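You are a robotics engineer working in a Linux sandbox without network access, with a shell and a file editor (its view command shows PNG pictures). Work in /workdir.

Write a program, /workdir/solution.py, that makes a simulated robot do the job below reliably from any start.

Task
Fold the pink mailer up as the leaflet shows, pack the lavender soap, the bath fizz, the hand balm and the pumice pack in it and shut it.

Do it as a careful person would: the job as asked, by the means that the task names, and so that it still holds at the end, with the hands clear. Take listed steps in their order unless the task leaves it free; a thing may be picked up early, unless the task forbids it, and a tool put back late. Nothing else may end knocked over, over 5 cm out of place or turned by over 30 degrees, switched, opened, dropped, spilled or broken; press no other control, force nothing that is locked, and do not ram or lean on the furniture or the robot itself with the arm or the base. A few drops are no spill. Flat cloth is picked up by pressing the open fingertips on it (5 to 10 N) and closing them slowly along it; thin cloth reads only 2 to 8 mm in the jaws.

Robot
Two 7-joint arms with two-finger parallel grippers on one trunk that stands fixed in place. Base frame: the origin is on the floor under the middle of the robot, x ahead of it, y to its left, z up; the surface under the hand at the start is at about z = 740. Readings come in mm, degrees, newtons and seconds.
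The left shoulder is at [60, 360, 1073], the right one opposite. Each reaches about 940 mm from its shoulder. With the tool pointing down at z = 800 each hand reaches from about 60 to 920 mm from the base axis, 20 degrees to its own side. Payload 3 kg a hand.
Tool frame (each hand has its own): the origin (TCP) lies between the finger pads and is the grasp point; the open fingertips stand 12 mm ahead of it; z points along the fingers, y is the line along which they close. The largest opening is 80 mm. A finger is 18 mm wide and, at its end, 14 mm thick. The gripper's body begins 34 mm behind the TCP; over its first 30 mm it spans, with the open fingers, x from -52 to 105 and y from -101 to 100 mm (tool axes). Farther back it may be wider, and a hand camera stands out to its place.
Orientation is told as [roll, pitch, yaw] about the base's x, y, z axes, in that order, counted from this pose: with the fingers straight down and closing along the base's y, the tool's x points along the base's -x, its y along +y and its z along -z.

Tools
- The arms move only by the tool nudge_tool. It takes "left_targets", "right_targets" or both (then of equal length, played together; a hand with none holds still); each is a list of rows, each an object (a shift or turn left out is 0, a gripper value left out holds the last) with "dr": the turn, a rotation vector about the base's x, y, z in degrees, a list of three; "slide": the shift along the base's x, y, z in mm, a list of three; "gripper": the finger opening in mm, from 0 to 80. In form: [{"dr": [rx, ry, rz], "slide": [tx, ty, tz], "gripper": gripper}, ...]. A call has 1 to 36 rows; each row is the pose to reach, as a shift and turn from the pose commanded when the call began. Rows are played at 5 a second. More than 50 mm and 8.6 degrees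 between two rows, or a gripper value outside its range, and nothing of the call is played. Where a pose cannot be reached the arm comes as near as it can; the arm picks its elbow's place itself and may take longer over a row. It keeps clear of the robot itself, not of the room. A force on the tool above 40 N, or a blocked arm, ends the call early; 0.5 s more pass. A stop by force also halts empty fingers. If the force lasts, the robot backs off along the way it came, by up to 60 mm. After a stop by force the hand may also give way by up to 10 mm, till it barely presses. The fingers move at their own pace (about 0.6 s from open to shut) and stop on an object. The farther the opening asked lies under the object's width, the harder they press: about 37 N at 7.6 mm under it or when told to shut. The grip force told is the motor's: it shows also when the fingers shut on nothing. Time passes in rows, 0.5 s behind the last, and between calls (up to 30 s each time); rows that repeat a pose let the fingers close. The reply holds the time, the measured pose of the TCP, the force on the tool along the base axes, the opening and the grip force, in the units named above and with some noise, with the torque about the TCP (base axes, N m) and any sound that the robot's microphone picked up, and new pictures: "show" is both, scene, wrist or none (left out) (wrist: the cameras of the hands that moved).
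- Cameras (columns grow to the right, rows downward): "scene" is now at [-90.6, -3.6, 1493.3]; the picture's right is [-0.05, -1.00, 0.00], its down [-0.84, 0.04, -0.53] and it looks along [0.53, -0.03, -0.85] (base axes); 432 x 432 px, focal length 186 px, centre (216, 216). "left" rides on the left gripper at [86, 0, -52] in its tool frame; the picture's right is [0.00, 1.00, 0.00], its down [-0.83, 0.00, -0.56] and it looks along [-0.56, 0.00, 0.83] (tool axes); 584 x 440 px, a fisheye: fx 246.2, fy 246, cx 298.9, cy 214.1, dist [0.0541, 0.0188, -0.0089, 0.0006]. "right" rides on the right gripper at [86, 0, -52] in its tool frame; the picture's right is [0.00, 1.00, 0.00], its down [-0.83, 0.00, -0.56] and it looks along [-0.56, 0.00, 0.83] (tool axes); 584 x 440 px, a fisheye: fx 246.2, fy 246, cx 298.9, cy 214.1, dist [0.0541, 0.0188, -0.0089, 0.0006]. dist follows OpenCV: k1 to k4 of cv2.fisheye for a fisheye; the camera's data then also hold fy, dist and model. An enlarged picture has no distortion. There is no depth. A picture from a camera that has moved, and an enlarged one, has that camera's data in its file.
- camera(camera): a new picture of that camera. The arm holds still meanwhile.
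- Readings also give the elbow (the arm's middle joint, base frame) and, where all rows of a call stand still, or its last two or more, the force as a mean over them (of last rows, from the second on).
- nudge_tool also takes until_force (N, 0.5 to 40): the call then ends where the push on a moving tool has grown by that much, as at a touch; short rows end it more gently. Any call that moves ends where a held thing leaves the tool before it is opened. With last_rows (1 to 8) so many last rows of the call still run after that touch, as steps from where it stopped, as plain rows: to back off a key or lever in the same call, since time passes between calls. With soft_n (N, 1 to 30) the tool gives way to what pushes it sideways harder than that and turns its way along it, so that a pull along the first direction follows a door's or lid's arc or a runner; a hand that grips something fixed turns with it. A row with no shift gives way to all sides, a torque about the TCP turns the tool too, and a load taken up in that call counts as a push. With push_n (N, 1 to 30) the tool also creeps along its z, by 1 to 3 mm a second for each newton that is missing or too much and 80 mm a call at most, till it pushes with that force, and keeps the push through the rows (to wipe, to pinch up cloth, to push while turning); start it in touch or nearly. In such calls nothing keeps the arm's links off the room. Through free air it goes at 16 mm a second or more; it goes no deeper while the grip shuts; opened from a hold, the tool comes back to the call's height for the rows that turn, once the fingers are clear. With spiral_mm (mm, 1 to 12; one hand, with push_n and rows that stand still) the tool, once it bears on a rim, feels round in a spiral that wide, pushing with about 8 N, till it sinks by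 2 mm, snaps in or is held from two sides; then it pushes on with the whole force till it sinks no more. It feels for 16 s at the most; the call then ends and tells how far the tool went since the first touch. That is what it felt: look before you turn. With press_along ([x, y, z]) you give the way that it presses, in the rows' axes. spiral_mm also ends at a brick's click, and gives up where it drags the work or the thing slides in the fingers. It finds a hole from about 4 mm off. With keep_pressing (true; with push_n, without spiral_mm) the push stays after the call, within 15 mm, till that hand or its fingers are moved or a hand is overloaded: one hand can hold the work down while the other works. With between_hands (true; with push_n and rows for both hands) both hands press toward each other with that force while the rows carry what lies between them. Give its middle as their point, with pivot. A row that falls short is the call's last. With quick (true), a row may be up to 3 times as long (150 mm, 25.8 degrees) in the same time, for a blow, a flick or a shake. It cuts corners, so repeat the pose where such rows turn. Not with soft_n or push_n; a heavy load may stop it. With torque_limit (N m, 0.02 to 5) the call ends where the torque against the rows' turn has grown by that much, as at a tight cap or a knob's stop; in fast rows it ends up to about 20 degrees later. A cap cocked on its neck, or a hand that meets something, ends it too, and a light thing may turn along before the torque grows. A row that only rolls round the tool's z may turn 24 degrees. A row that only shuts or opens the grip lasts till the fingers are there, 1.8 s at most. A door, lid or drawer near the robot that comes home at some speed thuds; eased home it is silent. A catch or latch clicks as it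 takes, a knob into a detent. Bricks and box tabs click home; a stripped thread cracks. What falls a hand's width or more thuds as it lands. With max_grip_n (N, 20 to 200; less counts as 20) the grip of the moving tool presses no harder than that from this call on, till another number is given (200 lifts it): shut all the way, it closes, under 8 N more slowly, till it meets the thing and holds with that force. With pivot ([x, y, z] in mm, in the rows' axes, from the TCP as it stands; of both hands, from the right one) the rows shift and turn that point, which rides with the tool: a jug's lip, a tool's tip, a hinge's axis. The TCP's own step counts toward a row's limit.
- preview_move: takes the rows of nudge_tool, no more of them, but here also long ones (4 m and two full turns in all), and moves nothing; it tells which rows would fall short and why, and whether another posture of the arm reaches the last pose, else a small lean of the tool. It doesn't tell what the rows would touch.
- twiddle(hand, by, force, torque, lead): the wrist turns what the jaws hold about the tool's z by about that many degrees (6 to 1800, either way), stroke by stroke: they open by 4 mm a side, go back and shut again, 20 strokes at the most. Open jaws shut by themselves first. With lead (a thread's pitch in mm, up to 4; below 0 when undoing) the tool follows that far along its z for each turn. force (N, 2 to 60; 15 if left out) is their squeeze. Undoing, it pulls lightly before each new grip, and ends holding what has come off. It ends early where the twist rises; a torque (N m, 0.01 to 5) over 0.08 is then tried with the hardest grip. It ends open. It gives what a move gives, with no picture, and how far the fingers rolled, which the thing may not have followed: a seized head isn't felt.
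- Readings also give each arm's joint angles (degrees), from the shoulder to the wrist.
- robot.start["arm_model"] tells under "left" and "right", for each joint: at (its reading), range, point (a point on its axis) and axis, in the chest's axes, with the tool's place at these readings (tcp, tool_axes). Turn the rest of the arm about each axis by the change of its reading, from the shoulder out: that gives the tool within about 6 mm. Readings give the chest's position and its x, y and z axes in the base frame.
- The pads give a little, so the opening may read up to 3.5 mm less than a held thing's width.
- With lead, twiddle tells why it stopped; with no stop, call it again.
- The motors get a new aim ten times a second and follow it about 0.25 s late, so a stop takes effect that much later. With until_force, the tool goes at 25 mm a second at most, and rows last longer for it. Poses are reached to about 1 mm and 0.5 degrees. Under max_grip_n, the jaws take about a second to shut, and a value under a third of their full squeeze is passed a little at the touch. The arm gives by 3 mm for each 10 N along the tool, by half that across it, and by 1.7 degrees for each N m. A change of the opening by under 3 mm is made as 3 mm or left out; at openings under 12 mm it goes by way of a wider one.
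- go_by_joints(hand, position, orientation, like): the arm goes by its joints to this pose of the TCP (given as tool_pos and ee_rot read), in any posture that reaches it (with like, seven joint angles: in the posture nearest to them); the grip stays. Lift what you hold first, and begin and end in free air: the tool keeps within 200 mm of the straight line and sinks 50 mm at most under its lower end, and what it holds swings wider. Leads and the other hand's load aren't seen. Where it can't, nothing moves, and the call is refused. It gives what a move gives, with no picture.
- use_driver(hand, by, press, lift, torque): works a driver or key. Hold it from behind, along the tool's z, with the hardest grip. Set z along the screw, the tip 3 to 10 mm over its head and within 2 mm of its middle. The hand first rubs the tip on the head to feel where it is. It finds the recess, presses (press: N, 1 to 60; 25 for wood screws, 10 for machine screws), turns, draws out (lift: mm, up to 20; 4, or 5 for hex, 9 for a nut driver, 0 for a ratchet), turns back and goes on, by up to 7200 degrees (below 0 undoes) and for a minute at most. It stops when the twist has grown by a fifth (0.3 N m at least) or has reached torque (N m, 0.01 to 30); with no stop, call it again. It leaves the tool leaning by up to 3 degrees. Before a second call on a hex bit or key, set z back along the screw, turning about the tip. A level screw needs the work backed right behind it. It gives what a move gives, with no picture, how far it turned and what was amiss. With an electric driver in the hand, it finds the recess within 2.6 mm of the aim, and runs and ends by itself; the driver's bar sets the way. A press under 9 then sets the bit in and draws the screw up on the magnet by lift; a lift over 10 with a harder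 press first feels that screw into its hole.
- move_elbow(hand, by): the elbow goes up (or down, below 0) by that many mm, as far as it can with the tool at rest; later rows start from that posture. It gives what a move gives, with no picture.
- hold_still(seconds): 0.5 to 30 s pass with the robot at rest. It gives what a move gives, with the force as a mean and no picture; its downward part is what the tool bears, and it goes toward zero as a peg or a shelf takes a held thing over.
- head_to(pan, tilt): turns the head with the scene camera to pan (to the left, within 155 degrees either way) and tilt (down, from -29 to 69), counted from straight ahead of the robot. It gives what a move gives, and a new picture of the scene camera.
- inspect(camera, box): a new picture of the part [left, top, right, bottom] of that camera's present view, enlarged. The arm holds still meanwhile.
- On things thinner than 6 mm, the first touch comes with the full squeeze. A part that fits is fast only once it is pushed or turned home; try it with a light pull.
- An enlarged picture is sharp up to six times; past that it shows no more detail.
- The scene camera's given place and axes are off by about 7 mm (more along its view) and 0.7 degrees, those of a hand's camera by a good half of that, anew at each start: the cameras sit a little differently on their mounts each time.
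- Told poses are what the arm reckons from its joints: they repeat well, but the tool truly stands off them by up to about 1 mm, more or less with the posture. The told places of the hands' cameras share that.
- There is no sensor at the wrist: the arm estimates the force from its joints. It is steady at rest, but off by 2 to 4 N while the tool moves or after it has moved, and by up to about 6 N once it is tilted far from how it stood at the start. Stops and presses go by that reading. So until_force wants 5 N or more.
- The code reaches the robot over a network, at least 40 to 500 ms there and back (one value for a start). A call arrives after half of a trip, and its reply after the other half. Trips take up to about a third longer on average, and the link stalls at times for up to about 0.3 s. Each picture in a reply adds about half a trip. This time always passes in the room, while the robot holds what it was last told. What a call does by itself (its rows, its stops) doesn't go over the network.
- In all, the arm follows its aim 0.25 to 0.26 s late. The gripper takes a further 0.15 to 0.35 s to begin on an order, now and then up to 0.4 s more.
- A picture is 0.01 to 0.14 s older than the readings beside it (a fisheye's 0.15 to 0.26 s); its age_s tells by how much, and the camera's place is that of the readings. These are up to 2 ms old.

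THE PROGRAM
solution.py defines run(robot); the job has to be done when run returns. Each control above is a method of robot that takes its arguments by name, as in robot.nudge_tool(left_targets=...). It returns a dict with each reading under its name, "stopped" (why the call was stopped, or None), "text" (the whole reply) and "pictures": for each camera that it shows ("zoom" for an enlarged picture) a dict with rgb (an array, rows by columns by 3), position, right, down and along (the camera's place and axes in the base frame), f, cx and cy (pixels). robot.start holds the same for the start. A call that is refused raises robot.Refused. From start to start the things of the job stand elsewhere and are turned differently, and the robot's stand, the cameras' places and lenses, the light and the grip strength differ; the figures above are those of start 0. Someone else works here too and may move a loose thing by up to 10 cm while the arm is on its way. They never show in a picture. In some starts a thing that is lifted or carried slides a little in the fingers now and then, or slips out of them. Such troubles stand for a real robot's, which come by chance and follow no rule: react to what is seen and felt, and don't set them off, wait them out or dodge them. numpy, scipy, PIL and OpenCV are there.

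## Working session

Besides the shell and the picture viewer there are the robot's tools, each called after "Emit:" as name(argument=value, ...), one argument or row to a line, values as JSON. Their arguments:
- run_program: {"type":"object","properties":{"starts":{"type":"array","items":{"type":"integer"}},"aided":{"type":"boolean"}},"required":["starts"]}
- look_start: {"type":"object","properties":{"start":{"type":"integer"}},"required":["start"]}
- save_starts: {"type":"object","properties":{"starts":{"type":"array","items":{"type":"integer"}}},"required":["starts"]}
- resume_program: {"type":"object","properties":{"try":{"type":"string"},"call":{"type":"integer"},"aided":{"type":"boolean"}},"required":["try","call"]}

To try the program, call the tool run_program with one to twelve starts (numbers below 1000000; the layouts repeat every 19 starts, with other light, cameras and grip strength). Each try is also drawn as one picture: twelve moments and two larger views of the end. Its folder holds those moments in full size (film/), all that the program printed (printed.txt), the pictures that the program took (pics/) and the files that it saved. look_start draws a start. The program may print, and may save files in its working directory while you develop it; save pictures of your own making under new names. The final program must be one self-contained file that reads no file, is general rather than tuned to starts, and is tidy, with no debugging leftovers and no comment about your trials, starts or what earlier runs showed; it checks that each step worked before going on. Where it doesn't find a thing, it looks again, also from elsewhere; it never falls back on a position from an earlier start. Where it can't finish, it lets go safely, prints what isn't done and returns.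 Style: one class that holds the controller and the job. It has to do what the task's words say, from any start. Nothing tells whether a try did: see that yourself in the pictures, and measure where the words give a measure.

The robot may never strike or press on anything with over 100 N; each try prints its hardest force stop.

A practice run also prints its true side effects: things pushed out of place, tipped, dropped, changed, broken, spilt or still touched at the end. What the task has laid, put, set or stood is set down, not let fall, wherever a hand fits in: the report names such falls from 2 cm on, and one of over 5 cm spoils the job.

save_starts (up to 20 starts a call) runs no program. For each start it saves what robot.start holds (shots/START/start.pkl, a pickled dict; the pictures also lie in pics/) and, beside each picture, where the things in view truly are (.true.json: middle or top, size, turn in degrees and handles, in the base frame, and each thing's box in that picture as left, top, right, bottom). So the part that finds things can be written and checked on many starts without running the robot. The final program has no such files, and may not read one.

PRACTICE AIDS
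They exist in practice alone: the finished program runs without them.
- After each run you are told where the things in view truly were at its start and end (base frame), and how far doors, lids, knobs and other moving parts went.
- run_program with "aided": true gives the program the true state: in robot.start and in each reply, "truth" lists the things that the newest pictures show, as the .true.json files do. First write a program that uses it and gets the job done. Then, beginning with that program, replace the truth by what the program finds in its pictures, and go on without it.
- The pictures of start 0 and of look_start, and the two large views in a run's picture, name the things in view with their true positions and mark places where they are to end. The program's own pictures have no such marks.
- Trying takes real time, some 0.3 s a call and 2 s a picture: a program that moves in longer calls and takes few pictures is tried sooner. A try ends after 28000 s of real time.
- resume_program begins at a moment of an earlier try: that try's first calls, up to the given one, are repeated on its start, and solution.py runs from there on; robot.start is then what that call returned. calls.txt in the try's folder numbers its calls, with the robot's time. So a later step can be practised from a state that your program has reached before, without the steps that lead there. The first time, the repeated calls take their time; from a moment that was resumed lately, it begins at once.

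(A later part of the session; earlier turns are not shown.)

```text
truly, at the start (base frame, mm): pink mailer middle [482.0, -4.0, 741.0], turned -88.0 degrees; lavender soap middle [384.0, 219.0, 749.0], turned 143.0 degrees; pink mailer inside top [486.0, -4.0, 743.0], turned -88.0 degrees; bath fizz middle [403.0, 371.0, 749.0], turned -88.0 degrees; hand balm middle [430.0, -338.0, 749.0], turned -157.0 degrees; pumice pack middle [571.0, -418.0, 749.0], turned -167.0 degrees; pink mailer right inner wall middle [488.0, -195.0, 741.0], turned to -0.0 degrees (shut 90.0, open 0.0); pink mailer right wall top middle [487.0, -164.0, 741.0], turned to -0.0 degrees (shut 90.0, open 0.0); pink mailer right outer wall middle [486.0, -132.0, 741.0], turned to -0.0 degrees (shut 90.0, open 0.0); pink mailer left inner wall middle [476.0, 187.0, 741.0], turned to -0.0 degrees (shut 90.0, open 0.0); pink mailer left wall top middle [477.0, 156.0, 741.0], turned to -0.0 degrees (shut 90.0, open 0.0); pink mailer right back ear middle [565.0, -119.0, 741.0], turned to 0.0 degrees (shut 90.0, open 0.0); pink mailer right front ear middle [407.0, -124.0, 741.0], turned to -0.0 degrees (shut 90.0, open 0.0); pink mailer left back ear middle [558.0, 116.0, 741.0], turned to 0.0 degrees (shut 90.0, open 0.0); pink mailer left outer wall middle [478.0, 123.0, 741.0], turned to -0.0 degrees (shut 90.0, open 0.0); pink mailer left lid wing middle [639.0, 109.0, 741.0], turned to 0.0 degrees (shut 90.0, open 0.0)
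truly, at the end (base frame, mm): pink mailer middle [472.0, 0.0, 741.0], turned -90.0 degrees; lavender soap middle [518.0, 470.0, 749.0], turned 180.0 degrees; pink mailer inside top [476.0, 0.0, 743.0], turned -90.0 degrees; bath fizz middle [613.0, 470.0, 749.0], turned 0.0 degrees; hand balm middle [423.0, -470.0, 749.0], turned -180.0 degrees; pumice pack middle [571.0, -418.0, 749.0], turned -167.0 degrees; pink mailer right inner wall middle [473.0, -183.0, 771.0], turned to 1.4 degrees (shut 90.0, open 0.0); pink mailer left lid wing middle [536.0, 108.0, 849.0], turned to 0.3 degrees (shut 90.0, open 0.0); pink mailer right lid wing middle [537.0, -108.0, 849.0], turned to -0.9 degrees (shut 90.0, open 0.0); pink mailer left inner wall middle [471.0, 191.0, 744.0], turned to 1.2 degrees (shut 90.0, open 0.0); pink mailer right wall top middle [473.0, -159.0, 750.0], turned to 32.8 degrees (shut 90.0, open 0.0); pink mailer left wall top middle [471.0, 159.0, 742.0], turned to 1.2 degrees (shut 90.0, open 0.0); pink mailer left front ear middle [417.0, 117.0, 769.0], turned to -0.8 degrees (shut 90.0, open 0.0); pink mailer right front ear middle [440.0, -97.0, 771.0], turned to 86.2 degrees (shut 90.0, open 0.0); pink mailer left back ear middle [527.0, 117.0, 769.0], turned to -0.9 degrees (shut 90.0, open 0.0); pink mailer right back ear middle [510.0, -108.0, 771.0], turned to 54.2 degrees (shut 90.0, open 0.0)
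truly, parts that move: pink mailer right inner wall turns from 90 (shut) to 0 (open) degrees: -0 at the start, -0 to 13.8 on the way, 1.4 at the end; pink mailer right wall top turns from 90 (shut) to 0 (open) degrees: -0 at the start, -0 to 50 on the way, 32.8 at the end; pink mailer right outer wall turns from 90 (shut) to 0 (open) degrees: -0 at the start, -0 to 19.1 on the way, 6.4 at the end; pink mailer left inner wall turns from 90 (shut) to 0 (open) degrees: -0 at the start, -0 to 1.3 on the way, 1.2 at the end; pink mailer left wall top turns from 90 (shut) to 0 (open) degrees: -0 at the start, -0 to 1.2 on the way, 1.2 at the end; pink mailer right back ear turns from 90 (shut) to 0 (open) degrees: 0 at the start, -12 to 95.6 on the way, 54.2 at the end; pink mailer right front ear turns from 90 (shut) to 0 (open) degrees: -0 at the start, -12.1 to 165.4 on the way, 86.2 at the end; pink mailer left back ear turns from 90 (shut) to 0 (open) degrees: 0 at the start, -12 to 0 on the way, -0.9 at the end
Could not put the gifts aside: the hand balm is not between the fingers
Could not fold up the first side: the side has sprung open
Could not fold up the first side: the side has sprung open
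Could not fold up the first side: the side has sprung open
Could not fold up the first side: the side has sprung open
Not done: fold up the first side; fold in the second front ear; fold in the second back ear; fold up the second side; pack the lavender soap; pack the bath fizz; pack the hand balm; pack the pumice pack; crease the wings and the tuck; shut the lid
t=729

start 12: the program ran to its end; ended at 625 s after 373 calls; force stops 0; side effects: none; picture: runs/076_start12/film.png
truly, at the start (base frame, mm): pink mailer middle [493.0, -82.0, 741.0], turned 107.0 degrees; lavender soap middle [500.0, 249.0, 749.0], turned -88.0 degrees; pink mailer inside top [489.0, -83.0, 743.0], turned 107.0 degrees; bath fizz middle [478.0, 389.0, 749.0], turned -168.0 degrees; hand balm middle [440.0, -358.0, 749.0], turned -151.0 degrees; pumice pack middle [497.0, -429.0, 749.0], turned -175.0 degrees; pink mailer right front ear middle [534.0, 54.0, 741.0], turned to -0.0 degrees (shut 90.0, open 0.0); pink mailer right inner wall middle [437.0, 101.0, 741.0], turned to 0.0 degrees (shut 90.0, open 0.0); pink mailer right wall top middle [446.0, 71.0, 741.0], turned to -0.0 degrees (shut 90.0, open 0.0); pink mailer right outer wall middle [455.0, 40.0, 741.0], turned to -0.0 degrees (shut 90.0, open 0.0); pink mailer right back ear middle [383.0, 7.0, 741.0], turned to 0.0 degrees (shut 90.0, open 0.0); pink mailer front wall middle [569.0, -58.0, 741.0], turned to 0.0 degrees (shut 90.0, open 0.0); pink mailer left inner wall middle [549.0, -265.0, 741.0], turned to -0.0 degrees (shut 90.0, open 0.0); pink mailer left wall top middle [540.0, -235.0, 741.0], turned to -0.0 degrees (shut 90.0, open 0.0); pink mailer left outer wall middle [530.0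, -204.0, 741.0], turned to -0.0 degrees (shut 90.0, open 0.0); pink mailer back wall middle [416.0, -106.0, 741.0], turned to -0.0 degrees (shut 90.0, open 0.0)
truly, at the end (base frame, mm): pink mailer middle [474.0, 1.0, 741.0], turned -89.0 degrees; pink mailer left wall top middle [473.0, 96.0, 799.0], turned to 92.2 degrees (shut 90.0, open 0.0); pink mailer right wall top middle [476.0, -94.0, 800.0], turned to 90.4 degrees (shut 90.0, open 0.0); pink mailer left outer wall middle [473.0, 99.0, 771.0], turned to 89.5 degrees (shut 90.0, open 0.0); pink mailer right outer wall middle [476.0, -98.0, 771.0], turned to 89.5 degrees (shut 90.0, open 0.0); pink mailer left inner wall middle [473.0, 92.0, 771.0], turned to 87.1 degrees (shut 90.0, open 0.0); pink mailer right inner wall middle [476.0, -91.0, 771.0], turned to 88.9 degrees (shut 90.0, open 0.0); pink mailer left lid wing middle [474.0, 85.0, 776.0], turned to 97.7 degrees (shut 90.0, open 0.0); pink mailer right lid wing middle [477.0, -81.0, 777.0], turned to 103.2 degrees (shut 90.0, open 0.0); pink mailer lid middle [475.0, 1.0, 797.0], turned to 91.5 degrees (shut 90.0, open 0.0); pink mailer front wall middle [422.0, 0.0, 770.0], turned to 89.3 degrees (shut 90.0, open 0.0); pink mailer tuck flap middle [425.0, 0.0, 769.0], turned to 88.0 degrees (shut 90.0, open 0.0); pink mailer back wall middle [525.0, 2.0, 771.0], turned to 91.2 degrees (shut 90.0, open 0.0)
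truly, parts that move: pink mailer right front ear turns from 90 (shut) to 0 (open) degrees: -0 at the start, -15.6 to 163.8 on the way, 89.4 at the end; pink mailer right inner wall turns from 90 (shut) to 0 (open) degrees: 0 at the start, 0 to 110.5 on the way, 88.9 at the end; pink mailer right wall top turns from 90 (shut) to 0 (open) degrees: -0 at the start, -0 to 99.2 on the way, 90.4 at the end; pink mailer right outer wall turns from 90 (shut) to 0 (open) degrees: -0 at the start, -0 to 90.4 on the way, 89.5 at the end; pink mailer right back ear turns from 90 (shut) to 0 (open) degrees: 0 at the start, -5 to 144.5 on the way, 89.5 at the end; pink mailer front wall turns from 90 (shut) to 0 (open) degrees: 0 at the start, 0 to 143.4 on the way, 89.3 at the end; pink mailer left inner wall turns from 90 (shut) to 0 (open) degrees: -0 at the start, -0 to 109.9 on the way, 87.1 at the end; pink mailer left wall top turns from 90 (shut) to 0 (open) degrees: -0 at the start, -0 to 97.5 on the way, 92.2 at the end
Could not raise the front and back walls: stopped in row 4 (left hand): the arm was blocked (hand on something outside); the commanded pose is now the measured one
Could not raise the front and back walls: the left hand could not reach its pose
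Could not pack the lavender soap: stopped in row 1 (left hand): the held thing left the tool; the commanded pose is now the measured one
The mailer is folded, packed and shut.
t=624

start 13: the program ran to its end; ended at 601 s after 351 calls; force stops 1, the hardest at 40 N; side effects: none; picture: runs/076_start13/film.png
truly, at the start (base frame, mm): pink mailer middle [586.0, 15.0, 741.0], turned -122.0 degrees; lavender soap middle [518.0, 279.0, 749.0], turned -26.0 degrees; pink mailer inside top [589.0, 13.0, 743.0], turned -122.0 degrees; bath fizz middle [675.0, 409.0, 749.0], turned 59.0 degrees; hand balm middle [583.0, -277.0, 749.0], turned 21.0 degrees; pumice pack middle [576.0, -360.0, 749.0], turned 49.0 degrees; pink mailer right inner wall middle [483.0, -146.0, 741.0], turned to 0.0 degrees (shut 90.0, open 0.0); pink mailer right wall top middle [500.0, -120.0, 741.0], turned to -0.0 degrees (shut 90.0, open 0.0); pink mailer right outer wall middle [517.0, -92.0, 741.0], turned to -0.0 degrees (shut 90.0, open 0.0); pink mailer right back ear middle [590.0, -126.0, 741.0], turned to 0.0 degrees (shut 90.0, open 0.0); pink mailer right front ear middle [456.0, -41.0, 741.0], turned to -0.0 degrees (shut 90.0, open 0.0); pink mailer right lid wing middle [663.0, -162.0, 741.0], turned to 0.0 degrees (shut 90.0, open 0.0); pink mailer back wall middle [654.0, -28.0, 741.0], turned to -0.0 degrees (shut 90.0, open 0.0); pink mailer front wall middle [518.0, 58.0, 741.0], turned to 0.0 degrees (shut 90.0, open 0.0); pink mailer left front ear middle [582.0, 157.0, 741.0], turned to -0.0 degrees (shut 90.0, open 0.0); pink mailer lid middle [720.0, -70.0, 741.0], turned to -0.0 degrees (shut 90.0, open 0.0)
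truly, at the end (base frame, mm): pink mailer middle [526.0, 10.0, 741.0], turned -92.0 degrees; pink mailer left wall top middle [529.0, 105.0, 800.0], turned to 90.1 degrees (shut 90.0, open 0.0); pink mailer right wall top middle [523.0, -85.0, 799.0], turned to 90.7 degrees (shut 90.0, open 0.0); pink mailer left outer wall middle [529.0, 108.0, 771.0], turned to 89.5 degrees (shut 90.0, open 0.0); pink mailer left inner wall middle [529.0, 101.0, 771.0], turned to 89.2 degrees (shut 90.0, open 0.0); pink mailer left lid wing middle [529.0, 94.0, 776.0], turned to 99.2 degrees (shut 90.0, open 0.0); pink mailer right front ear middle [494.0, -84.0, 769.0], turned to 89.4 degrees (shut 90.0, open 0.0); pink mailer right outer wall middle [523.0, -89.0, 771.0], turned to 89.5 degrees (shut 90.0, open 0.0); pink mailer right inner wall middle [523.0, -81.0, 771.0], turned to 88.6 degrees (shut 90.0, open 0.0); pink mailer right lid wing middle [525.0, -72.0, 777.0], turned to 103.3 degrees (shut 90.0, open 0.0); pink mailer lid middle [526.0, 10.0, 797.0], turned to 91.5 degrees (shut 90.0, open 0.0); pink mailer front wall middle [474.0, 11.0, 770.0], turned to 89.3 degrees (shut 90.0, open 0.0); pink mailer tuck flap middle [477.0, 11.0, 769.0], turned to 88.1 degrees (shut 90.0, open 0.0); pink mailer back wall middle [577.0, 9.0, 771.0], turned to 91.2 degrees (shut 90.0, open 0.0)
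truly, parts that move: pink mailer right inner wall turns from 90 (shut) to 0 (open) degrees: 0 at the start, 0 to 110.1 on the way, 88.6 at the end; pink mailer right wall top turns from 90 (shut) to 0 (open) degrees: -0 at the start, -0 to 99 on the way, 90.7 at the end; pink mailer right outer wall turns from 90 (shut) to 0 (open) degrees: -0 at the start, -0 to 90.4 on the way, 89.5 at the end; pink mailer right back ear turns from 90 (shut) to 0 (open) degrees: 0 at the start, -0.7 to 144.6 on the way, 89.5 at the end; pink mailer right front ear turns from 90 (shut) to 0 (open) degrees: -0 at the start, -12.3 to 165.1 on the way, 89.4 at the end; pink mailer right lid wing turns from 90 (shut) to 0 (open) degrees: 0 at the start, -0.3 to 172 on the way, 103.3 at the end; pink mailer back wall turns from 90 (shut) to 0 (open) degrees: -0 at the start, -0 to 134.8 on the way, 91.2 at the end; pink mailer front wall turns from 90 (shut) to 0 (open) degrees: 0 at the start, 0 to 142.2 on the way, 89.3 at the end
Could not put the gifts aside: the fingers met something
Could not raise the front and back walls: stopped in row 12 (right hand): the force on the tool passed its limit at 40 N (the readings are from after the stop); the commanded pose is now the measured one
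The mailer is folded, packed and shut.
t=600

start 15: the program ran to its end; ended at 584 s after 319 calls; force stops 0; side effects: none; picture: runs/076_start15/film.png
truly, at the start (base frame, mm): pink mailer middle [414.0, 93.0, 741.0], turned 154.0 degrees; lavender soap middle [679.0, 302.0, 749.0], turned 72.0 degrees; pink mailer inside top [412.0, 90.0, 743.0], turned 154.0 degrees; bath fizz middle [484.0, 263.0, 749.0], turned 141.0 degrees; hand balm middle [589.0, -96.0, 749.0], turned 44.0 degrees; pumice pack middle [569.0, -265.0, 749.0], turned 128.0 degrees; pink mailer left lid wing middle [441.0, -98.0, 741.0], turned to 0.0 degrees (shut 90.0, open 0.0); pink mailer left back ear middle [485.0, -29.0, 741.0], turned to 0.0 degrees (shut 90.0, open 0.0); pink mailer left inner wall middle [586.0, 9.0, 741.0], turned to -0.0 degrees (shut 90.0, open 0.0); pink mailer front wall middle [449.0, 165.0, 741.0], turned to 0.0 degrees (shut 90.0, open 0.0); pink mailer left wall top middle [558.0, 23.0, 741.0], turned to -0.0 degrees (shut 90.0, open 0.0); pink mailer left outer wall middle [529.0, 37.0, 741.0], turned to -0.0 degrees (shut 90.0, open 0.0); pink mailer right front ear middle [343.0, 216.0, 741.0], turned to -0.0 degrees (shut 90.0, open 0.0); pink mailer left front ear middle [554.0, 113.0, 741.0], turned to -0.0 degrees (shut 90.0, open 0.0); pink mailer lid middle [344.0, -50.0, 741.0], turned to -0.0 degrees (shut 90.0, open 0.0); pink mailer back wall middle [379.0, 21.0, 741.0], turned to -0.0 degrees (shut 90.0, open 0.0)
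truly, at the end (base frame, mm): pink mailer middle [486.0, 4.0, 741.0], turned -91.0 degrees; pink mailer left wall top middle [488.0, 99.0, 800.0], turned to 90.1 degrees (shut 90.0, open 0.0); pink mailer right wall top middle [485.0, -92.0, 800.0], turned to 90.1 degrees (shut 90.0, open 0.0); pink mailer left outer wall middle [488.0, 102.0, 771.0], turned to 89.5 degrees (shut 90.0, open 0.0); pink mailer left inner wall middle [488.0, 95.0, 771.0], turned to 89.2 degrees (shut 90.0, open 0.0); pink mailer right outer wall middle [485.0, -95.0, 771.0], turned to 89.5 degrees (shut 90.0, open 0.0); pink mailer left lid wing middle [489.0, 88.0, 776.0], turned to 97.9 degrees (shut 90.0, open 0.0); pink mailer right inner wall middle [485.0, -88.0, 771.0], turned to 89.2 degrees (shut 90.0, open 0.0); pink mailer right lid wing middle [486.0, -79.0, 777.0], turned to 103.3 degrees (shut 90.0, open 0.0); pink mailer lid middle [487.0, 4.0, 797.0], turned to 91.5 degrees (shut 90.0, open 0.0); pink mailer front wall middle [435.0, 5.0, 770.0], turned to 89.2 degrees (shut 90.0, open 0.0); pink mailer tuck flap middle [438.0, 4.0, 769.0], turned to 88.0 degrees (shut 90.0, open 0.0); pink mailer back wall middle [537.0, 3.0, 771.0], turned to 91.2 degrees (shut 90.0, open 0.0)
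truly, parts that move: pink mailer left lid wing turns from 90 (shut) to 0 (open) degrees: 0 at the start, -5.2 to 170.2 on the way, 97.9 at the end; pink mailer left back ear turns from 90 (shut) to 0 (open) degrees: 0 at the start, -12.1 to 145.8 on the way, 89.5 at the end; pink mailer left inner wall turns from 90 (shut) to 0 (open) degrees: -0 at the start, -0 to 110.8 on the way, 89.2 at the end; pink mailer front wall turns from 90 (shut) to 0 (open) degrees: 0 at the start, 0 to 142 on the way, 89.2 at the end; pink mailer left wall top turns from 90 (shut) to 0 (open) degrees: -0 at the start, -0 to 95.1 on the way, 90.1 at the end; pink mailer left outer wall turns from 90 (shut) to 0 (open) degrees: -0 at the start, -0 to 90.4 on the way, 89.5 at the end; pink mailer right front ear turns from 90 (shut) to 0 (open) degrees: -0 at the start, -12.5 to 162.9 on the way, 89.4 at the end; pink mailer left front ear turns from 90 (shut) to 0 (open) degrees: -0 at the start, -12.5 to 165.3 on the way, 89.4 at the end
The mailer is folded, packed and shut.
t=582

start 16: the program ran to its end; ended at 527 s after 325 calls; force stops 0; side effects: none; picture: runs/076_start16/film.png
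truly, at the start (base frame, mm): pink mailer middle [491.0, -85.0, 741.0], turned -154.0 degrees; lavender soap middle [367.0, 335.0, 749.0], turned -147.0 degrees; pink mailer inside top [493.0, -89.0, 743.0], turned -154.0 degrees; bath fizz middle [636.0, 137.0, 749.0], turned -174.0 degrees; hand balm middle [341.0, -428.0, 749.0], turned 168.0 degrees; pumice pack middle [483.0, -463.0, 749.0], turned -64.0 degrees; pink mailer left front ear middle [562.0, 37.0, 741.0], turned to -0.0 degrees (shut 90.0, open 0.0); pink mailer front wall middle [456.0, -13.0, 741.0], turned to 0.0 degrees (shut 90.0, open 0.0); pink mailer tuck flap middle [593.0, -297.0, 741.0], turned to -0.0 degrees (shut 90.0, open 0.0); pink mailer left outer wall middle [606.0, -30.0, 741.0], turned to -0.0 degrees (shut 90.0, open 0.0); pink mailer left wall top middle [635.0, -16.0, 741.0], turned to -0.0 degrees (shut 90.0, open 0.0); pink mailer right lid wing middle [463.0, -276.0, 741.0], turned to 0.0 degrees (shut 90.0, open 0.0); pink mailer left inner wall middle [663.0, -2.0, 741.0], turned to -0.0 degrees (shut 90.0, open 0.0); pink mailer lid middle [560.0, -229.0, 741.0], turned to -0.0 degrees (shut 90.0, open 0.0); pink mailer right front ear middle [351.0, -65.0, 741.0], turned to -0.0 degrees (shut 90.0, open 0.0); pink mailer left lid wing middle [658.0, -182.0, 741.0], turned to 0.0 degrees (shut 90.0, open 0.0)
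truly, at the end (base frame, mm): pink mailer middle [480.0, 2.0, 741.0], turned -90.0 degrees; pink mailer left wall top middle [481.0, 97.0, 800.0], turned to 90.0 degrees (shut 90.0, open 0.0); pink mailer right wall top middle [480.0, -93.0, 799.0], turned to 90.5 degrees (shut 90.0, open 0.0); pink mailer left outer wall middle [481.0, 101.0, 771.0], turned to 89.5 degrees (shut 90.0, open 0.0); pink mailer right outer wall middle [480.0, -96.0, 771.0], turned to 89.5 degrees (shut 90.0, open 0.0); pink mailer right front ear middle [451.0, -93.0, 769.0], turned to 89.4 degrees (shut 90.0, open 0.0); pink mailer left inner wall middle [481.0, 94.0, 771.0], turned to 89.3 degrees (shut 90.0, open 0.0); pink mailer left lid wing middle [482.0, 87.0, 776.0], turned to 97.3 degrees (shut 90.0, open 0.0); pink mailer right inner wall middle [480.0, -89.0, 771.0], turned to 88.8 degrees (shut 90.0, open 0.0); pink mailer right lid wing middle [481.0, -80.0, 777.0], turned to 103.3 degrees (shut 90.0, open 0.0); pink mailer lid middle [481.0, 2.0, 797.0], turned to 91.5 degrees (shut 90.0, open 0.0); pink mailer front wall middle [429.0, 2.0, 770.0], turned to 89.2 degrees (shut 90.0, open 0.0); pink mailer tuck flap middle [432.0, 2.0, 769.0], turned to 88.1 degrees (shut 90.0, open 0.0); pink mailer back wall middle [531.0, 2.0, 771.0], turned to 91.2 degrees (shut 90.0, open 0.0)
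truly, parts that move: pink mailer left front ear turns from 90 (shut) to 0 (open) degrees: -0 at the start, -12.5 to 165.2 on the way, 89.4 at the end; pink mailer front wall turns from 90 (shut) to 0 (open) degrees: 0 at the start, 0 to 142.2 on the way, 89.2 at the end; pink mailer tuck flap turns from 90 (shut) to 0 (open) degrees: -0 at the start, -0 to 112.8 on the way, 88.1 at the end; pink mailer left outer wall turns from 90 (shut) to 0 (open) degrees: -0 at the start, -0 to 90.4 on the way, 89.5 at the end; pink mailer left wall top turns from 90 (shut) to 0 (open) degrees: -0 at the start, -0 to 93.6 on the way, 90 at the end; pink mailer right lid wing turns from 90 (shut) to 0 (open) degrees: 0 at the start, -1.4 to 172 on the way, 103.3 at the end; pink mailer left inner wall turns from 90 (shut) to 0 (open) degrees: -0 at the start, -0 to 109.9 on the way, 89.3 at the end; pink mailer lid turns from 90 (shut) to 0 (open) degrees: -0 at the start, -25.9 to 91.5 on the way, 91.5 at the end
Could not put the gifts aside: the lavender soap is not between the fingers
The mailer is folded, packed and shut.
t=527

start 17: the program ran to its end; ended at 367 s after 176 calls; force stops 1, the hardest at 40 N; side effects: none; picture: runs/076_start17/film.png
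truly, at the start (base frame, mm): pink mailer middle [539.0, 59.0, 741.0], turned -73.0 degrees; lavender soap middle [577.0, 303.0, 749.0], turned -66.0 degrees; pink mailer inside top [543.0, 61.0, 743.0], turned -73.0 degrees; bath fizz middle [675.0, 341.0, 749.0], turned -29.0 degrees; hand balm middle [400.0, -323.0, 749.0], turned 164.0 degrees; pumice pack middle [597.0, -352.0, 749.0], turned -80.0 degrees; pink mailer left inner wall middle [482.0, 242.0, 741.0], turned to -0.0 degrees (shut 90.0, open 0.0); pink mailer left wall top middle [492.0, 212.0, 741.0], turned to -0.0 degrees (shut 90.0, open 0.0); pink mailer left outer wall middle [501.0, 181.0, 741.0], turned to -0.0 degrees (shut 90.0, open 0.0); pink mailer left back ear middle [580.0, 195.0, 741.0], turned to 0.0 degrees (shut 90.0, open 0.0); pink mailer right inner wall middle [597.0, -123.0, 741.0], turned to -0.0 degrees (shut 90.0, open 0.0); pink mailer left front ear middle [429.0, 148.0, 741.0], turned to -0.0 degrees (shut 90.0, open 0.0); pink mailer right wall top middle [587.0, -93.0, 741.0], turned to -0.0 degrees (shut 90.0, open 0.0); pink mailer left lid wing middle [660.0, 210.0, 741.0], turned to 0.0 degrees (shut 90.0, open 0.0); pink mailer right outer wall middle [577.0, -62.0, 741.0], turned to -0.0 degrees (shut 90.0, open 0.0); pink mailer right back ear middle [650.0, -29.0, 741.0], turned to 0.0 degrees (shut 90.0, open 0.0)
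truly, at the end (base frame, mm): pink mailer middle [482.0, -8.0, 758.0], turned -2.0 degrees; lavender soap middle [612.0, 470.0, 749.0], turned 0.0 degrees; pink mailer inside top [482.0, -3.0, 758.0], turned -2.0 degrees; bath fizz middle [517.0, 470.0, 749.0], turned 0.0 degrees; hand balm middle [614.0, -470.0, 749.0], turned 180.0 degrees; pumice pack middle [519.0, -470.0, 749.0], turned 180.0 degrees; pink mailer tuck flap middle [490.0, 224.0, 741.0], turned to 0.2 degrees (shut 90.0, open 0.0); pink mailer left lid wing middle [379.0, 153.0, 742.0], turned to 0.1 degrees (shut 90.0, open 0.0); pink mailer lid middle [487.0, 149.0, 742.0], turned to -0.1 degrees (shut 90.0, open 0.0); pink mailer front wall middle [481.0, -54.0, 803.0], turned to 76.8 degrees (shut 90.0, open 0.0); pink mailer left front ear middle [363.0, -51.0, 802.0], turned to -1.3 degrees (shut 90.0, open 0.0); pink mailer right lid wing middle [596.0, 146.0, 742.0], turned to 0.0 degrees (shut 90.0, open 0.0); pink mailer left back ear middle [367.0, 73.0, 742.0], turned to 0.0 degrees (shut 90.0, open 0.0); pink mailer back wall middle [485.0, 70.0, 742.0], turned to 18.3 degrees (shut 90.0, open 0.0); pink mailer right front ear middle [598.0, -58.0, 802.0], turned to -1.3 degrees (shut 90.0, open 0.0); pink mailer right back ear middle [602.0, 65.0, 742.0], turned to 0.0 degrees (shut 90.0, open 0.0)
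truly, parts that move: pink mailer left inner wall turns from 90 (shut) to 0 (open) degrees: -0 at the start, -0 to -0 on the way, -0 at the end; pink mailer left wall top turns from 90 (shut) to 0 (open) degrees: -0 at the start, -0 to -0 on the way, -0 at the end; pink mailer left outer wall turns from 90 (shut) to 0 (open) degrees: -0 at the start, -0 to 3.2 on the way, 0 at the end; pink mailer left back ear turns from 90 (shut) to 0 (open) degrees: 0 at the start, 0 to 0 on the way, 0 at the end; pink mailer right inner wall turns from 90 (shut) to 0 (open) degrees: -0 at the start, -0 to -0 on the way, 0 at the end; pink mailer left front ear turns from 90 (shut) to 0 (open) degrees: -0 at the start, -5.1 to -0 on the way, -1.3 at the end; pink mailer right wall top turns from 90 (shut) to 0 (open) degrees: -0 at the start, -0 to -0 on the way, -0 at the end; pink mailer left lid wing turns from 90 (shut) to 0 (open) degrees: 0 at the start, 0 to 0.1 on the way, 0.1 at the end
Could not raise the front and back walls: stopped in row 9 (left hand): the force on the tool passed its limit at 40 N (the readings are from after the stop); the commanded pose is now the measured one
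Could not raise the front and back walls: the right hand could not reach its pose
Could not raise the front and back walls: stopped in row 19 (left hand): the arm was blocked (hand on something outside); the commanded pose is now the measured one
Could not raise the front and back walls: stopped in row 17 (left hand): the arm was blocked (hand on something outside); the commanded pose is now the measured one
Not done: raise the front and back walls; turn the mailer round; fold in the first front ear; fold in the first back ear; fold up the first side; fold in the second front ear; fold in the second back ear; fold up the second side; pack the lavender soap; pack the bath fizz; pack the hand balm; pack the pumice pack; crease the wings and the tuck; shut the lid
t=366

start 18: the program ran to its end; ended at 535 s after 335 calls; force stops 0; side effects: none; picture: runs/076_start18/film.png
truly, at the start (base frame, mm): pink mailer middle [392.0, 54.0, 741.0], turned -88.0 degrees; lavender soap middle [319.0, 347.0, 749.0], turned 176.0 degrees; pink mailer inside top [396.0, 55.0, 743.0], turned -88.0 degrees; bath fizz middle [529.0, 337.0, 749.0], turned -158.0 degrees; hand balm middle [563.0, -224.0, 749.0], turned -36.0 degrees; pumice pack middle [533.0, -314.0, 749.0], turned 79.0 degrees; mailer leaflet middle [796.0, 32.0, 873.0], turned -76.0 degrees; pink mailer left lid wing middle [547.0, 169.0, 741.0], turned to 0.0 degrees (shut 90.0, open 0.0); pink mailer right lid wing middle [556.0, -47.0, 741.0], turned to 0.0 degrees (shut 90.0, open 0.0); pink mailer left back ear middle [466.0, 175.0, 741.0], turned to 0.0 degrees (shut 90.0, open 0.0); pink mailer right back ear middle [476.0, -60.0, 741.0], turned to 0.0 degrees (shut 90.0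, open 0.0); pink mailer tuck flap middle [626.0, 64.0, 741.0], turned to -0.0 degrees (shut 90.0, open 0.0); pink mailer left inner wall middle [384.0, 246.0, 741.0], turned to -0.0 degrees (shut 90.0, open 0.0); pink mailer lid middle [551.0, 61.0, 741.0], turned to -0.0 degrees (shut 90.0, open 0.0); pink mailer left wall top middle [385.0, 214.0, 741.0], turned to -0.0 degrees (shut 90.0, open 0.0); pink mailer left outer wall middle [386.0, 182.0, 741.0], turned to -0.0 degrees (shut 90.0, open 0.0)
truly, at the end (base frame, mm): pink mailer middle [467.0, 5.0, 741.0], turned -91.0 degrees; pink mailer left wall top middle [469.0, 101.0, 799.0], turned to 91.5 degrees (shut 90.0, open 0.0); pink mailer right wall top middle [465.0, -90.0, 800.0], turned to 90.2 degrees (shut 90.0, open 0.0); pink mailer left outer wall middle [469.0, 104.0, 771.0], turned to 89.5 degrees (shut 90.0, open 0.0); pink mailer left inner wall middle [469.0, 97.0, 771.0], turned to 87.8 degrees (shut 90.0, open 0.0); pink mailer left lid wing middle [470.0, 90.0, 776.0], turned to 97.5 degrees (shut 90.0, open 0.0); pink mailer right outer wall middle [465.0, -93.0, 771.0], turned to 89.5 degrees (shut 90.0, open 0.0); pink mailer right front ear middle [435.0, -89.0, 769.0], turned to 89.4 degrees (shut 90.0, open 0.0); pink mailer right inner wall middle [465.0, -86.0, 771.0], turned to 89.1 degrees (shut 90.0, open 0.0); pink mailer right lid wing middle [466.0, -77.0, 777.0], turned to 103.3 degrees (shut 90.0, open 0.0); pink mailer lid middle [467.0, 5.0, 797.0], turned to 91.5 degrees (shut 90.0, open 0.0); pink mailer front wall middle [415.0, 7.0, 770.0], turned to 89.3 degrees (shut 90.0, open 0.0); pink mailer tuck flap middle [418.0, 7.0, 769.0], turned to 88.1 degrees (shut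 90.0, open 0.0); pink mailer back wall middle [518.0, 4.0, 771.0], turned to 91.2 degrees (shut 90.0, open 0.0)
truly, parts that move: pink mailer left lid wing turns from 90 (shut) to 0 (open) degrees: 0 at the start, -1.5 to 171.1 on the way, 97.5 at the end; pink mailer right lid wing turns from 90 (shut) to 0 (open) degrees: 0 at the start, 0 to 172 on the way, 103.3 at the end; pink mailer left back ear turns from 90 (shut) to 0 (open) degrees: 0 at the start, -13.7 to 144.7 on the way, 89.5 at the end; pink mailer right back ear turns from 90 (shut) to 0 (open) degrees: 0 at the start, -13.7 to 115.5 on the way, 89.4 at the end; pink mailer tuck flap turns from 90 (shut) to 0 (open) degrees: -0 at the start, -0 to 111.3 on the way, 88.1 at the end; pink mailer left inner wall turns from 90 (shut) to 0 (open) degrees: -0 at the start, -0 to 106.9 on the way, 87.8 at the end; pink mailer lid turns from 90 (shut) to 0 (open) degrees: -0 at the start, -25.7 to 91.5 on the way, 91.5 at the end; pink mailer left wall top turns from 90 (shut) to 0 (open) degrees: -0 at the start, -0 to 99.1 on the way, 91.5 at the end
Could not pack the bath fizz: the bath fizz is not between the fingers
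The mailer is folded, packed and shut.
t=534
```

```bash
cd /workdir; awk '/== 6 /,/FAILED/' runs/076_start3/log.txt | cut -c1-215; echo; echo '#### good 15'; awk '/== 6 /,/== 8 /' runs/076_start15/log.txt | cut -c1-215
```

```text
== 6 fold in the first back ear call 118 t=218
119 t221 free_front:1029 L[-69 -53 24.0] F[-0 -1 0] w35.9 q[-102 -28 149] box[1 -1 0 -0] fr=85 fe+=87 ba=75 
120 t222 free_front:1031 L[-67 -53 112.8] F[-0 0 -0] w35.9 q[-86 -13 128] box[1 -1 0 -0] fr=85 fe+=87 
# f10 steady_lid:1095 ok=1 seen 0.64 n419 cpu0.2 at[470 -2 -90] err[1.5 0.6 0.0] fr=85/85(0.8) ba=75/?(0.0) li=-9/?(0.2) fe+=85/87(0.3)
124 t227 take_lid:1088 L[-70 101 132.6] F[-3 -0 -1] w55.9 box[0 -1 0 -0] li=-11 fe+=87 ba=75 
125 t229 take_lid:1089 L[-70 101 133.3] F[-2 -0 0] w2.9 box[-0 -2 1 -0] li=-10 fe+=87 
126 t231 steady_lid:1098 L[-70 57 142.8] F[-1 -0 9] w2.9 q[-54 57 72] box[-0 4 1 -1] li=-10 fe+=87 
# f11 steady_lid:1101 ok=1 seen 0.81 n378 cpu0.3 at[476 -1 -91] err[1.0 1.0 -0.0] fr=85/?(0.9) ba=95/?(0.0) li=-8/-10(0.2) fe+=87/87(0.5)
130 t237 fold_back_ear:1076 R[130 22 25.9] F[0 1 -1] w80.0 box[1 -1 1 0] fe+=87 li=-10 
131 t239 fold_back_ear:1077 R[98 0 26.4] F[8 3 -1] w40.8 box[-8 -18 0 -5] be+=48 fe+=87 li=-10 ba=92 
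132 t244 fold_back_ear:1078 R[197 10 120.1] F[-2 -1 -1] w40.4 box[-1 -12 1 -1] li=-4 be+=23 ba=89 
133 t246 fold_back_ear:1079 R[193 22 26.5] F[-1 -0 0] w80.0 box[-0 -12 1 -1] be+=23 li=-4 fe+=87 
134 t248 fold_back_ear:1080 R[131 24 28.3] F[29 -11 7] w74.8 box[-12 8 2 2] be+=96 fe+=87 li=-4 
136 t255 fold_back_ear:1082 R[197 10 100.4] F[-2 -1 -1] w80.0 box[-0 -3 0 1] li=-6 be+=93 fe+=87 
# f12 check_ear:1051 ok=1 seen 0.77 n368 cpu0.4 at[475 -1 -90] err[1.6 0.2 -0.1] fr=84/?(0.8) ba=92/?(0.6) li=-5/-6(0.1) fe+=91/87(0.5) be+=93/93(0.3)
== 7 fold up the first side call 139 t=255
140 t259 lift_side:1118 L[-108 52 159.8] F[-0 -1 -3] w2.9 q[-67 72 74] R[250 -10 43.2] F[-1 0 0] w0.0 box[-5 -4 41 0] li=-7 ba=92 ou-=3 
141 t260 lift_side:1119 R[206 -9 43.7] F[-1 0 -1] w0.0 box[-5 -4 41 -0] li=-7 be+=54 ba=92 fe+=87 
142 t262 lift_side:1120 L[-69 54 142.3] F[-3 1 8] w2.9 q[-54 58 72] R[189 -10 56.4] F[0 -0 -2] w0.0 box[3 -13 2 1] in+=13 to+=31 ou+=19 li=5 be+=57 fe+=87 
143 t264 lift_side:1122 R[121 -10 91.8] F[-1 -1 -2] w50.1 box[2 -16 1 -0] be+=54 fe+=87 li=5 ou+=5 to+=33 
144 t266 lift_side:1123 R[80 -10 46.7] F[-1 -1 -1] w50.1 box[2 -16 1 -0] fe+=87 be+=54 ou+=5 li=5 to+=33 ba=81 fr=84 
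145 t267 first_side:1178 L[-70 45 142.6] F[-0 0 7] w2.9 q[-55 57 72] box[1 -5 1 0] fe+=87 be+=54 ou+=5 li=6 to+=33 fr=84 ba=88 
146 t269 latch_side:1148 R[87 -10 22.0] F[-1 -0 -1] w27.0 box[0 -6 1 -0] fe+=87 be+=54 ou+=5 to+=33 li=6 fr=84 
147 t272 latch_side:1149 R[94 -10 17.5] F[-4 0 -1] w2.6 box[0 -6 2 -0] ou+=5 be+=54 to+=33 li=6 fr=82 
148 t274 latch_side:1153 R[95 -10 17.8] F[-1 -0 -1] w9.2 box[0 -6 1 -0] fe+=87 be+=54 ou+=5 to+=33 li=6 fr=82 
149 t276 latch_side:1154 R[95 -10 7.8] F[-1 -0 -0] w9.2 box[0 -6 1 -0] fe+=87 ou+=5 be+=54 to+=33 li=6 fr=82 
150 t278 latch_side:1155 R[95 -10 7.9] F[-1 -0 -0] w16.2 box[0 -6 1 -0] fe+=87 ou+=5 be+=54 to+=33 li=6 fr=82 
151 t279 latch_side:1156 R[95 -10 9.1] F[-2 -1 -0] w16.2 box[0 -6 1 -0] fe+=87 ou+=5 be+=54 to+=33 li=6 fr=82 
152 t282 latch_side:1159 R[95 -10 18.1] F[-2 1 -1] w2.6 box[0 -5 1 -0] be+=54 ou+=5 to+=33 li=6 fr=82 
153 t284 latch_side:1154 R[95 -8 10.7] F[-3 3 6] w2.9 box[0 -6 0 -0] ou+=5 be+=54 to+=33 li=8 fr=90 
154 t286 latch_side:1155 R[95 -8 10.7] F[-2 0 0] w15.9 box[0 -6 1 -0] fe+=87 ou+=5 be+=54 to+=33 li=8 fr=85 
155 t288 latch_side:1156 R[95 -10 9.6] F[-2 0 -1] w15.9 box[0 -6 1 -0] fe+=87 ou+=5 be+=54 to+=33 li=8 fr=85 
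156 t290 latch_side:1159 R[95 -10 17.3] F[-2 -1 -0] w2.9 box[0 -6 1 -0] ou+=5 be+=54 to+=33 li=8 fr=85 
157 t293 latch_side:1153 R[95 -9 18.0] F[-1 -1 -0] w9.8 box[0 -6 1 -0] fe+=87 be+=54 ou+=5 to+=33 li=7 fr=84 
158 t295 latch_side:1154 R[95 -10 5.9] F[-1 -2 -2] w9.8 box[0 -6 1 -0] fe+=87 ou+=5 be+=54 to+=33 li=7 fr=84 
159 t297 latch_side:1155 R[95 -10 6.0] F[-1 -2 -2] w15.7 box[0 -6 1 -0] fe+=87 ou+=5 be+=54 to+=33 li=7 fr=84 
160 t298 latch_side:1156 R[95 -10 8.6] F[-2 -1 -2] w15.7 box[0 -6 1 -0] fe+=87 ou+=5 be+=54 to+=33 li=7 fr=84 
161 t301 latch_side:1159 R[95 -10 18.3] F[-3 1 -1] w2.9 box[0 -6 1 -0] be+=54 ou+=5 to+=33 li=7 fr=84 
162 t303 latch_side:1153 R[95 -9 17.6] F[-2 -1 -0] w9.8 box[0 -6 1 -0] fe+=87 be+=54 ou+=5 to+=33 li=7 fr=84 
163 t305 latch_side:1154 R[95 -10 6.3] F[-1 -2 1] w9.8 box[0 -6 1 -0] fe+=87 ou+=5 be+=54 to+=33 li=7 fr=84 
164 t307 latch_side:1155 R[95 -10 6.4] F[-1 -2 0] w15.7 box[0 -6 1 -0] fe+=87 ou+=5 be+=54 to+=33 li=7 fr=84 
165 t308 latch_side:1156 R[95 -10 8.8] F[-0 -0 -0] w15.7 box[0 -6 1 -0] fe+=87 ou+=5 be+=54 to+=33 li=7 fr=84 
166 t311 latch_side:1159 R[95 -10 18.6] F[-2 1 -1] w2.6 box[0 -6 1 -0] be+=54 ou+=5 to+=33 li=7 fr=83 
167 t313 latch_side:1154 R[94 -8 10.1] F[-3 1 9] w2.9 box[0 -7 0 -0] ou+=5 be+=54 to+=33 li=9 fr=93 
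168 t315 latch_side:1155 R[94 -8 10.3] F[-1 -1 1] w15.9 box[0 -7 1 -0] fe+=87 ou+=5 be+=54 to+=33 li=8 ba=86 
169 t317 latch_side:1156 R[96 -10 9.2] F[-1 -0 -1] w15.9 box[0 -7 1 -0] fe+=87 ou+=5 be+=54 to+=33 li=8 fr=85 
170 t320 latch_side:1159 R[95 -10 17.7] F[-3 -0 -1] w2.6 box[0 -7 1 -0] be+=54 ou+=5 to+=33 li=8 fr=85 
171 t322 latch_side:1153 R[95 -10 17.7] F[-1 -1 -1] w10.7 box[0 -7 1 -0] fe+=87 be+=54 ou+=5 to+=33 li=8 fr=85 
172 t324 latch_side:1154 R[95 -10 6.4] F[-2 -1 -0] w10.7 box[0 -7 1 -0] fe+=87 ou+=5 be+=54 to+=33 li=8 fr=85 
173 t326 latch_side:1155 R[95 -10 6.4] F[-1 -1 -0] w15.7 box[0 -7 1 -0] fe+=87 ou+=5 be+=54 to+=33 li=8 fr=85 
174 t327 latch_side:1156 R[95 -10 9.0] F[-2 0 0] w15.7 box[0 -7 1 -0] fe+=87 ou+=5 be+=54 to+=33 li=8 fr=85 
175 t330 latch_side:1159 R[95 -10 17.8] F[-3 -1 -1] w2.6 box[0 -7 1 -0] be+=54 ou+=5 to+=33 li=8 fr=85 
176 t332 latch_side:1160 R[101 -24 110.5] F[-2 1 -0] w29.6 box[0 -7 1 -0] li=8 fe+=87 be+=54 ou+=5 to+=33 
177 t333 free_lid:1104 L[-70 52 143.5] F[-1 -1 -1] w2.9 q[-54 57 72] box[-1 -6 1 -0] fe+=87 be+=54 ou+=5 to+=33 
178 t335 free_lid:1105 L[-70 52 143.5] F[-1 -1 -1] w56.2 q[-54 57 72] box[-1 -6 0 -0] fe+=87 be+=54 ou+=5 to+=33 
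179 t336 free_lid:1107 L[-126 52 184.9] F[-1 -0 -1] w56.2 q[-68 55 80] box[-1 -6 0 -0] fe+=87 be+=54 ou+=5 to+=33 fr=85 
  elbow left [-33 13 47 136 68 46 -132] None ['left hand out of reach, approached as far as the arm can: row 1']
181 t340 free_lid:1109 L[-188 -53 193.3] F[-0 1 2] w56.2 box[-1 -6 0 -0] fe+=87 be+=54 ou+=5 to+=33 fr=85 ba=82 
182 t342 home:440 L[-235 -50 221.4] F[-2 1 2] w56.2 R[177 -31 166.1] F[-2 -0 -0] w29.6 box[-1 -6 0 -0] fe+=87 to+=33 be+=54 ou+=5 fr=85 
  tidied left [5 -29 -0 153 -0 55 5] 
  tidied right [4 -29 -0 153 0 55 4] 
# f13 check_side:1168 ok=1 seen 0.84 n572 cpu1.5 at[470 1 -91] err[2.4 0.9 -0.6] li=4/?(0.3)
!! FAILED fold up the first side RuntimeError('the side has sprung open')

#### good 15
== 6 fold in the first back ear call 127 t=229
128 t231 free_front:1029 R[-70 -53 25.8] F[0 2 2] w35.9 box[1 -1 0 0] fr=85 fe-=85 ba=75 
129 t233 free_front:1031 R[-70 -51 114.7] F[0 1 1] w35.9 box[1 -1 0 0] fr=85 fe-=85 
# f10 steady_lid:1095 ok=1 seen 0.66 n426 cpu0.2 at[471 -0 270] err[0.4 -0.3 -0.1] fr=85/85(0.9) ba=74/?(0.0) li=-8/?(0.1) fe-=84/85(0.5)
133 t238 take_lid:1088 R[-73 102 135.5] F[1 2 0] w55.9 box[0 -1 0 -0] li=-10 fe-=85 
134 t239 take_lid:1089 R[-72 101 135.9] F[1 1 2] w2.9 box[0 0 1 -0] li=-9 fe-=85 
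135 t242 steady_lid:1098 R[-72 58 144.5] F[0 -0 11] w2.9 box[1 7 1 -0] li=-10 fe-=85 
# f11 steady_lid:1101 ok=1 seen 0.81 n397 cpu0.2 at[478 0 270] err[0.0 -0.7 -0.3] fr=85/?(0.9) ba=95/?(0.0) li=-8/-10(0.1) fe-=84/85(0.6)
139 t248 fold_back_ear:1076 L[130 22 25.9] F[-0 -3 -0] w79.6 box[1 -0 1 -0] fe-=85 li=-10 
140 t250 fold_back_ear:1077 L[95 -1 26.2] F[6 1 -1] w40.6 box[-10 -20 0 -7] be-=21 wi+=3 fe-=85 li=-10 ba=92 
141 t254 fold_back_ear:1078 L[197 11 120.0] F[2 -1 1] w40.0 box[-1 -13 1 -1] be-=20 ba=87 
142 t256 fold_back_ear:1079 L[193 22 25.7] F[-0 -2 0] w80.1 box[-1 -12 1 -1] be-=20 fe-=85 
143 t259 fold_back_ear:1080 L[120 24 26.5] F[2 -2 -1] w79.8 box[-1 1 1 1] be-=146 fe-=85 wi-=-5 li=-7 ba=94 
145 t265 fold_back_ear:1082 L[197 11 99.8] F[-0 -1 -1] w80.1 box[-0 -0 0 0] li=-7 fe-=85 ba=94 
# f12 check_ear:1051 ok=1 seen 0.77 n402 cpu0.4 at[478 -1 269] err[-0.2 -0.4 -0.1] fr=84/?(0.9) ba=93/94(0.7) li=-6/-7(0.1) fe-=87/85(0.5) be-=132/?(0.5)
== 7 fold up the first side call 148 t=265
149 t270 lift_side:1118 R[-110 51 161.8] F[2 1 -0] w2.9 L[250 -10 43.7] F[-0 -0 1] w0.0 box[-3 -4 42 -1] li=-6 ba=92 ou+=3 
150 t271 lift_side:1119 L[206 -10 44.2] F[-0 -1 -0] w0.0 box[-5 -4 42 -1] li=-6 be-=83 fe-=85 ba=92 
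151 t272 lift_side:1120 R[-70 51 144.0] F[1 1 10] w2.9 L[189 -9 57.3] F[2 -1 0] w0.0 box[2 -6 1 -1] in-=9 to-=10 ou-=34 li=-5 fe-=85 be-=85 
152 t274 lift_side:1122 L[122 -9 93.2] F[2 -1 2] w49.1 box[1 -6 1 -1] in-=13 to-=17 li=-5 
153 t276 lift_side:1123 L[80 -10 46.6] F[-0 1 3] w49.4 box[1 -7 0 -1] in-=21 li=-5 ba=91 
154 t278 first_side:1178 R[-72 45 143.9] F[1 1 5] w3.1 q[-46 39 71] box[-0 -3 0 -1] to-=92 in-=20 li=4 fr=84 
155 t280 latch_side:1148 L[87 -9 22.5] F[-0 -1 3] w27.0 box[-0 -1 0 -1] in-=62 to-=95 li=4 fr=85 
156 t282 latch_side:1149 L[95 -9 18.2] F[-1 -0 2] w9.4 box[1 0 0 -1] in-=109 to-=71 li=4 fr=85 
157 t284 latch_side:1153 L[95 -9 17.7] F[-1 -1 1] w10.4 box[1 0 1 -1] in-=109 to-=69 li=4 fr=85 
158 t286 latch_side:1154 L[95 -9 17.3] F[5 -8 24] w10.4 box[0 1 0 -0] in-=109 to-=70 li=4 fr=85 
159 t289 latch_side:1155 L[94 -9 17.5] F[-0 -2 1] w16.4 box[0 1 1 -1] in-=109 to-=70 li=3 fr=85 
160 t290 latch_side:1156 L[94 -9 17.3] F[3 -5 21] w16.4 box[0 1 0 -0] in-=108 to-=70 li=3 fr=85 
161 t292 latch_side:1159 L[95 -9 17.5] F[-2 -1 -0] w9.1 box[0 1 1 -0] in-=111 to-=69 li=3 fr=85 
162 t294 latch_side:1154 L[95 -9 16.5] F[5 -8 25] w9.4 box[0 1 0 -0] in-=101 to-=79 li=3 fr=85 
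163 t297 latch_side:1155 L[95 -9 16.5] F[0 -2 0] w16.4 box[0 1 1 -0] in-=99 to-=80 li=3 fr=85 
164 t298 latch_side:1156 L[94 -9 15.2] F[1 -4 16] w16.4 box[0 1 0 -0] li=3 fr=88 NOTE heard: click
165 t300 latch_side:1160 L[100 -24 110.1] F[1 -2 1] w30.4 box[-1 1 1 -0] li=3 
166 t301 free_lid:1104 R[-72 53 144.8] F[0 0 0] w2.9 box[1 2 1 -0]  
167 t303 free_lid:1105 R[-72 53 144.8] F[0 0 0] w55.6 box[1 2 0 -0]  
168 t304 free_lid:1107 R[-127 54 187.0] F[2 1 -0] w55.6 q[-58 27 74] box[1 3 0 -0] fr=88 
  elbow right [-26 11 40 136 71 48 -132] None ['right hand out of reach, approached as far as the arm can: row 1']
170 t308 free_lid:1109 R[-190 -52 194.8] F[1 2 2] w55.6 box[1 3 0 -0] fr=88 ba=91 
171 t310 home:440 L[177 -34 166.8] F[-1 0 -0] w30.4 R[-236 -49 222.9] F[1 2 1] w55.6 box[1 3 0 -0] fr=88 
  tidied left [5 -29 -0 153 0 55 5] 
  tidied right [5 -29 0 153 -0 55 5] 
# f13 check_side:1168 ok=1 seen 0.89 n533 cpu0.2 at[481 0 269] err[1.2 -0.2 -0.2] li=-0/?(0.4)
== 8 fold in the second front ear call 176 t=315
```

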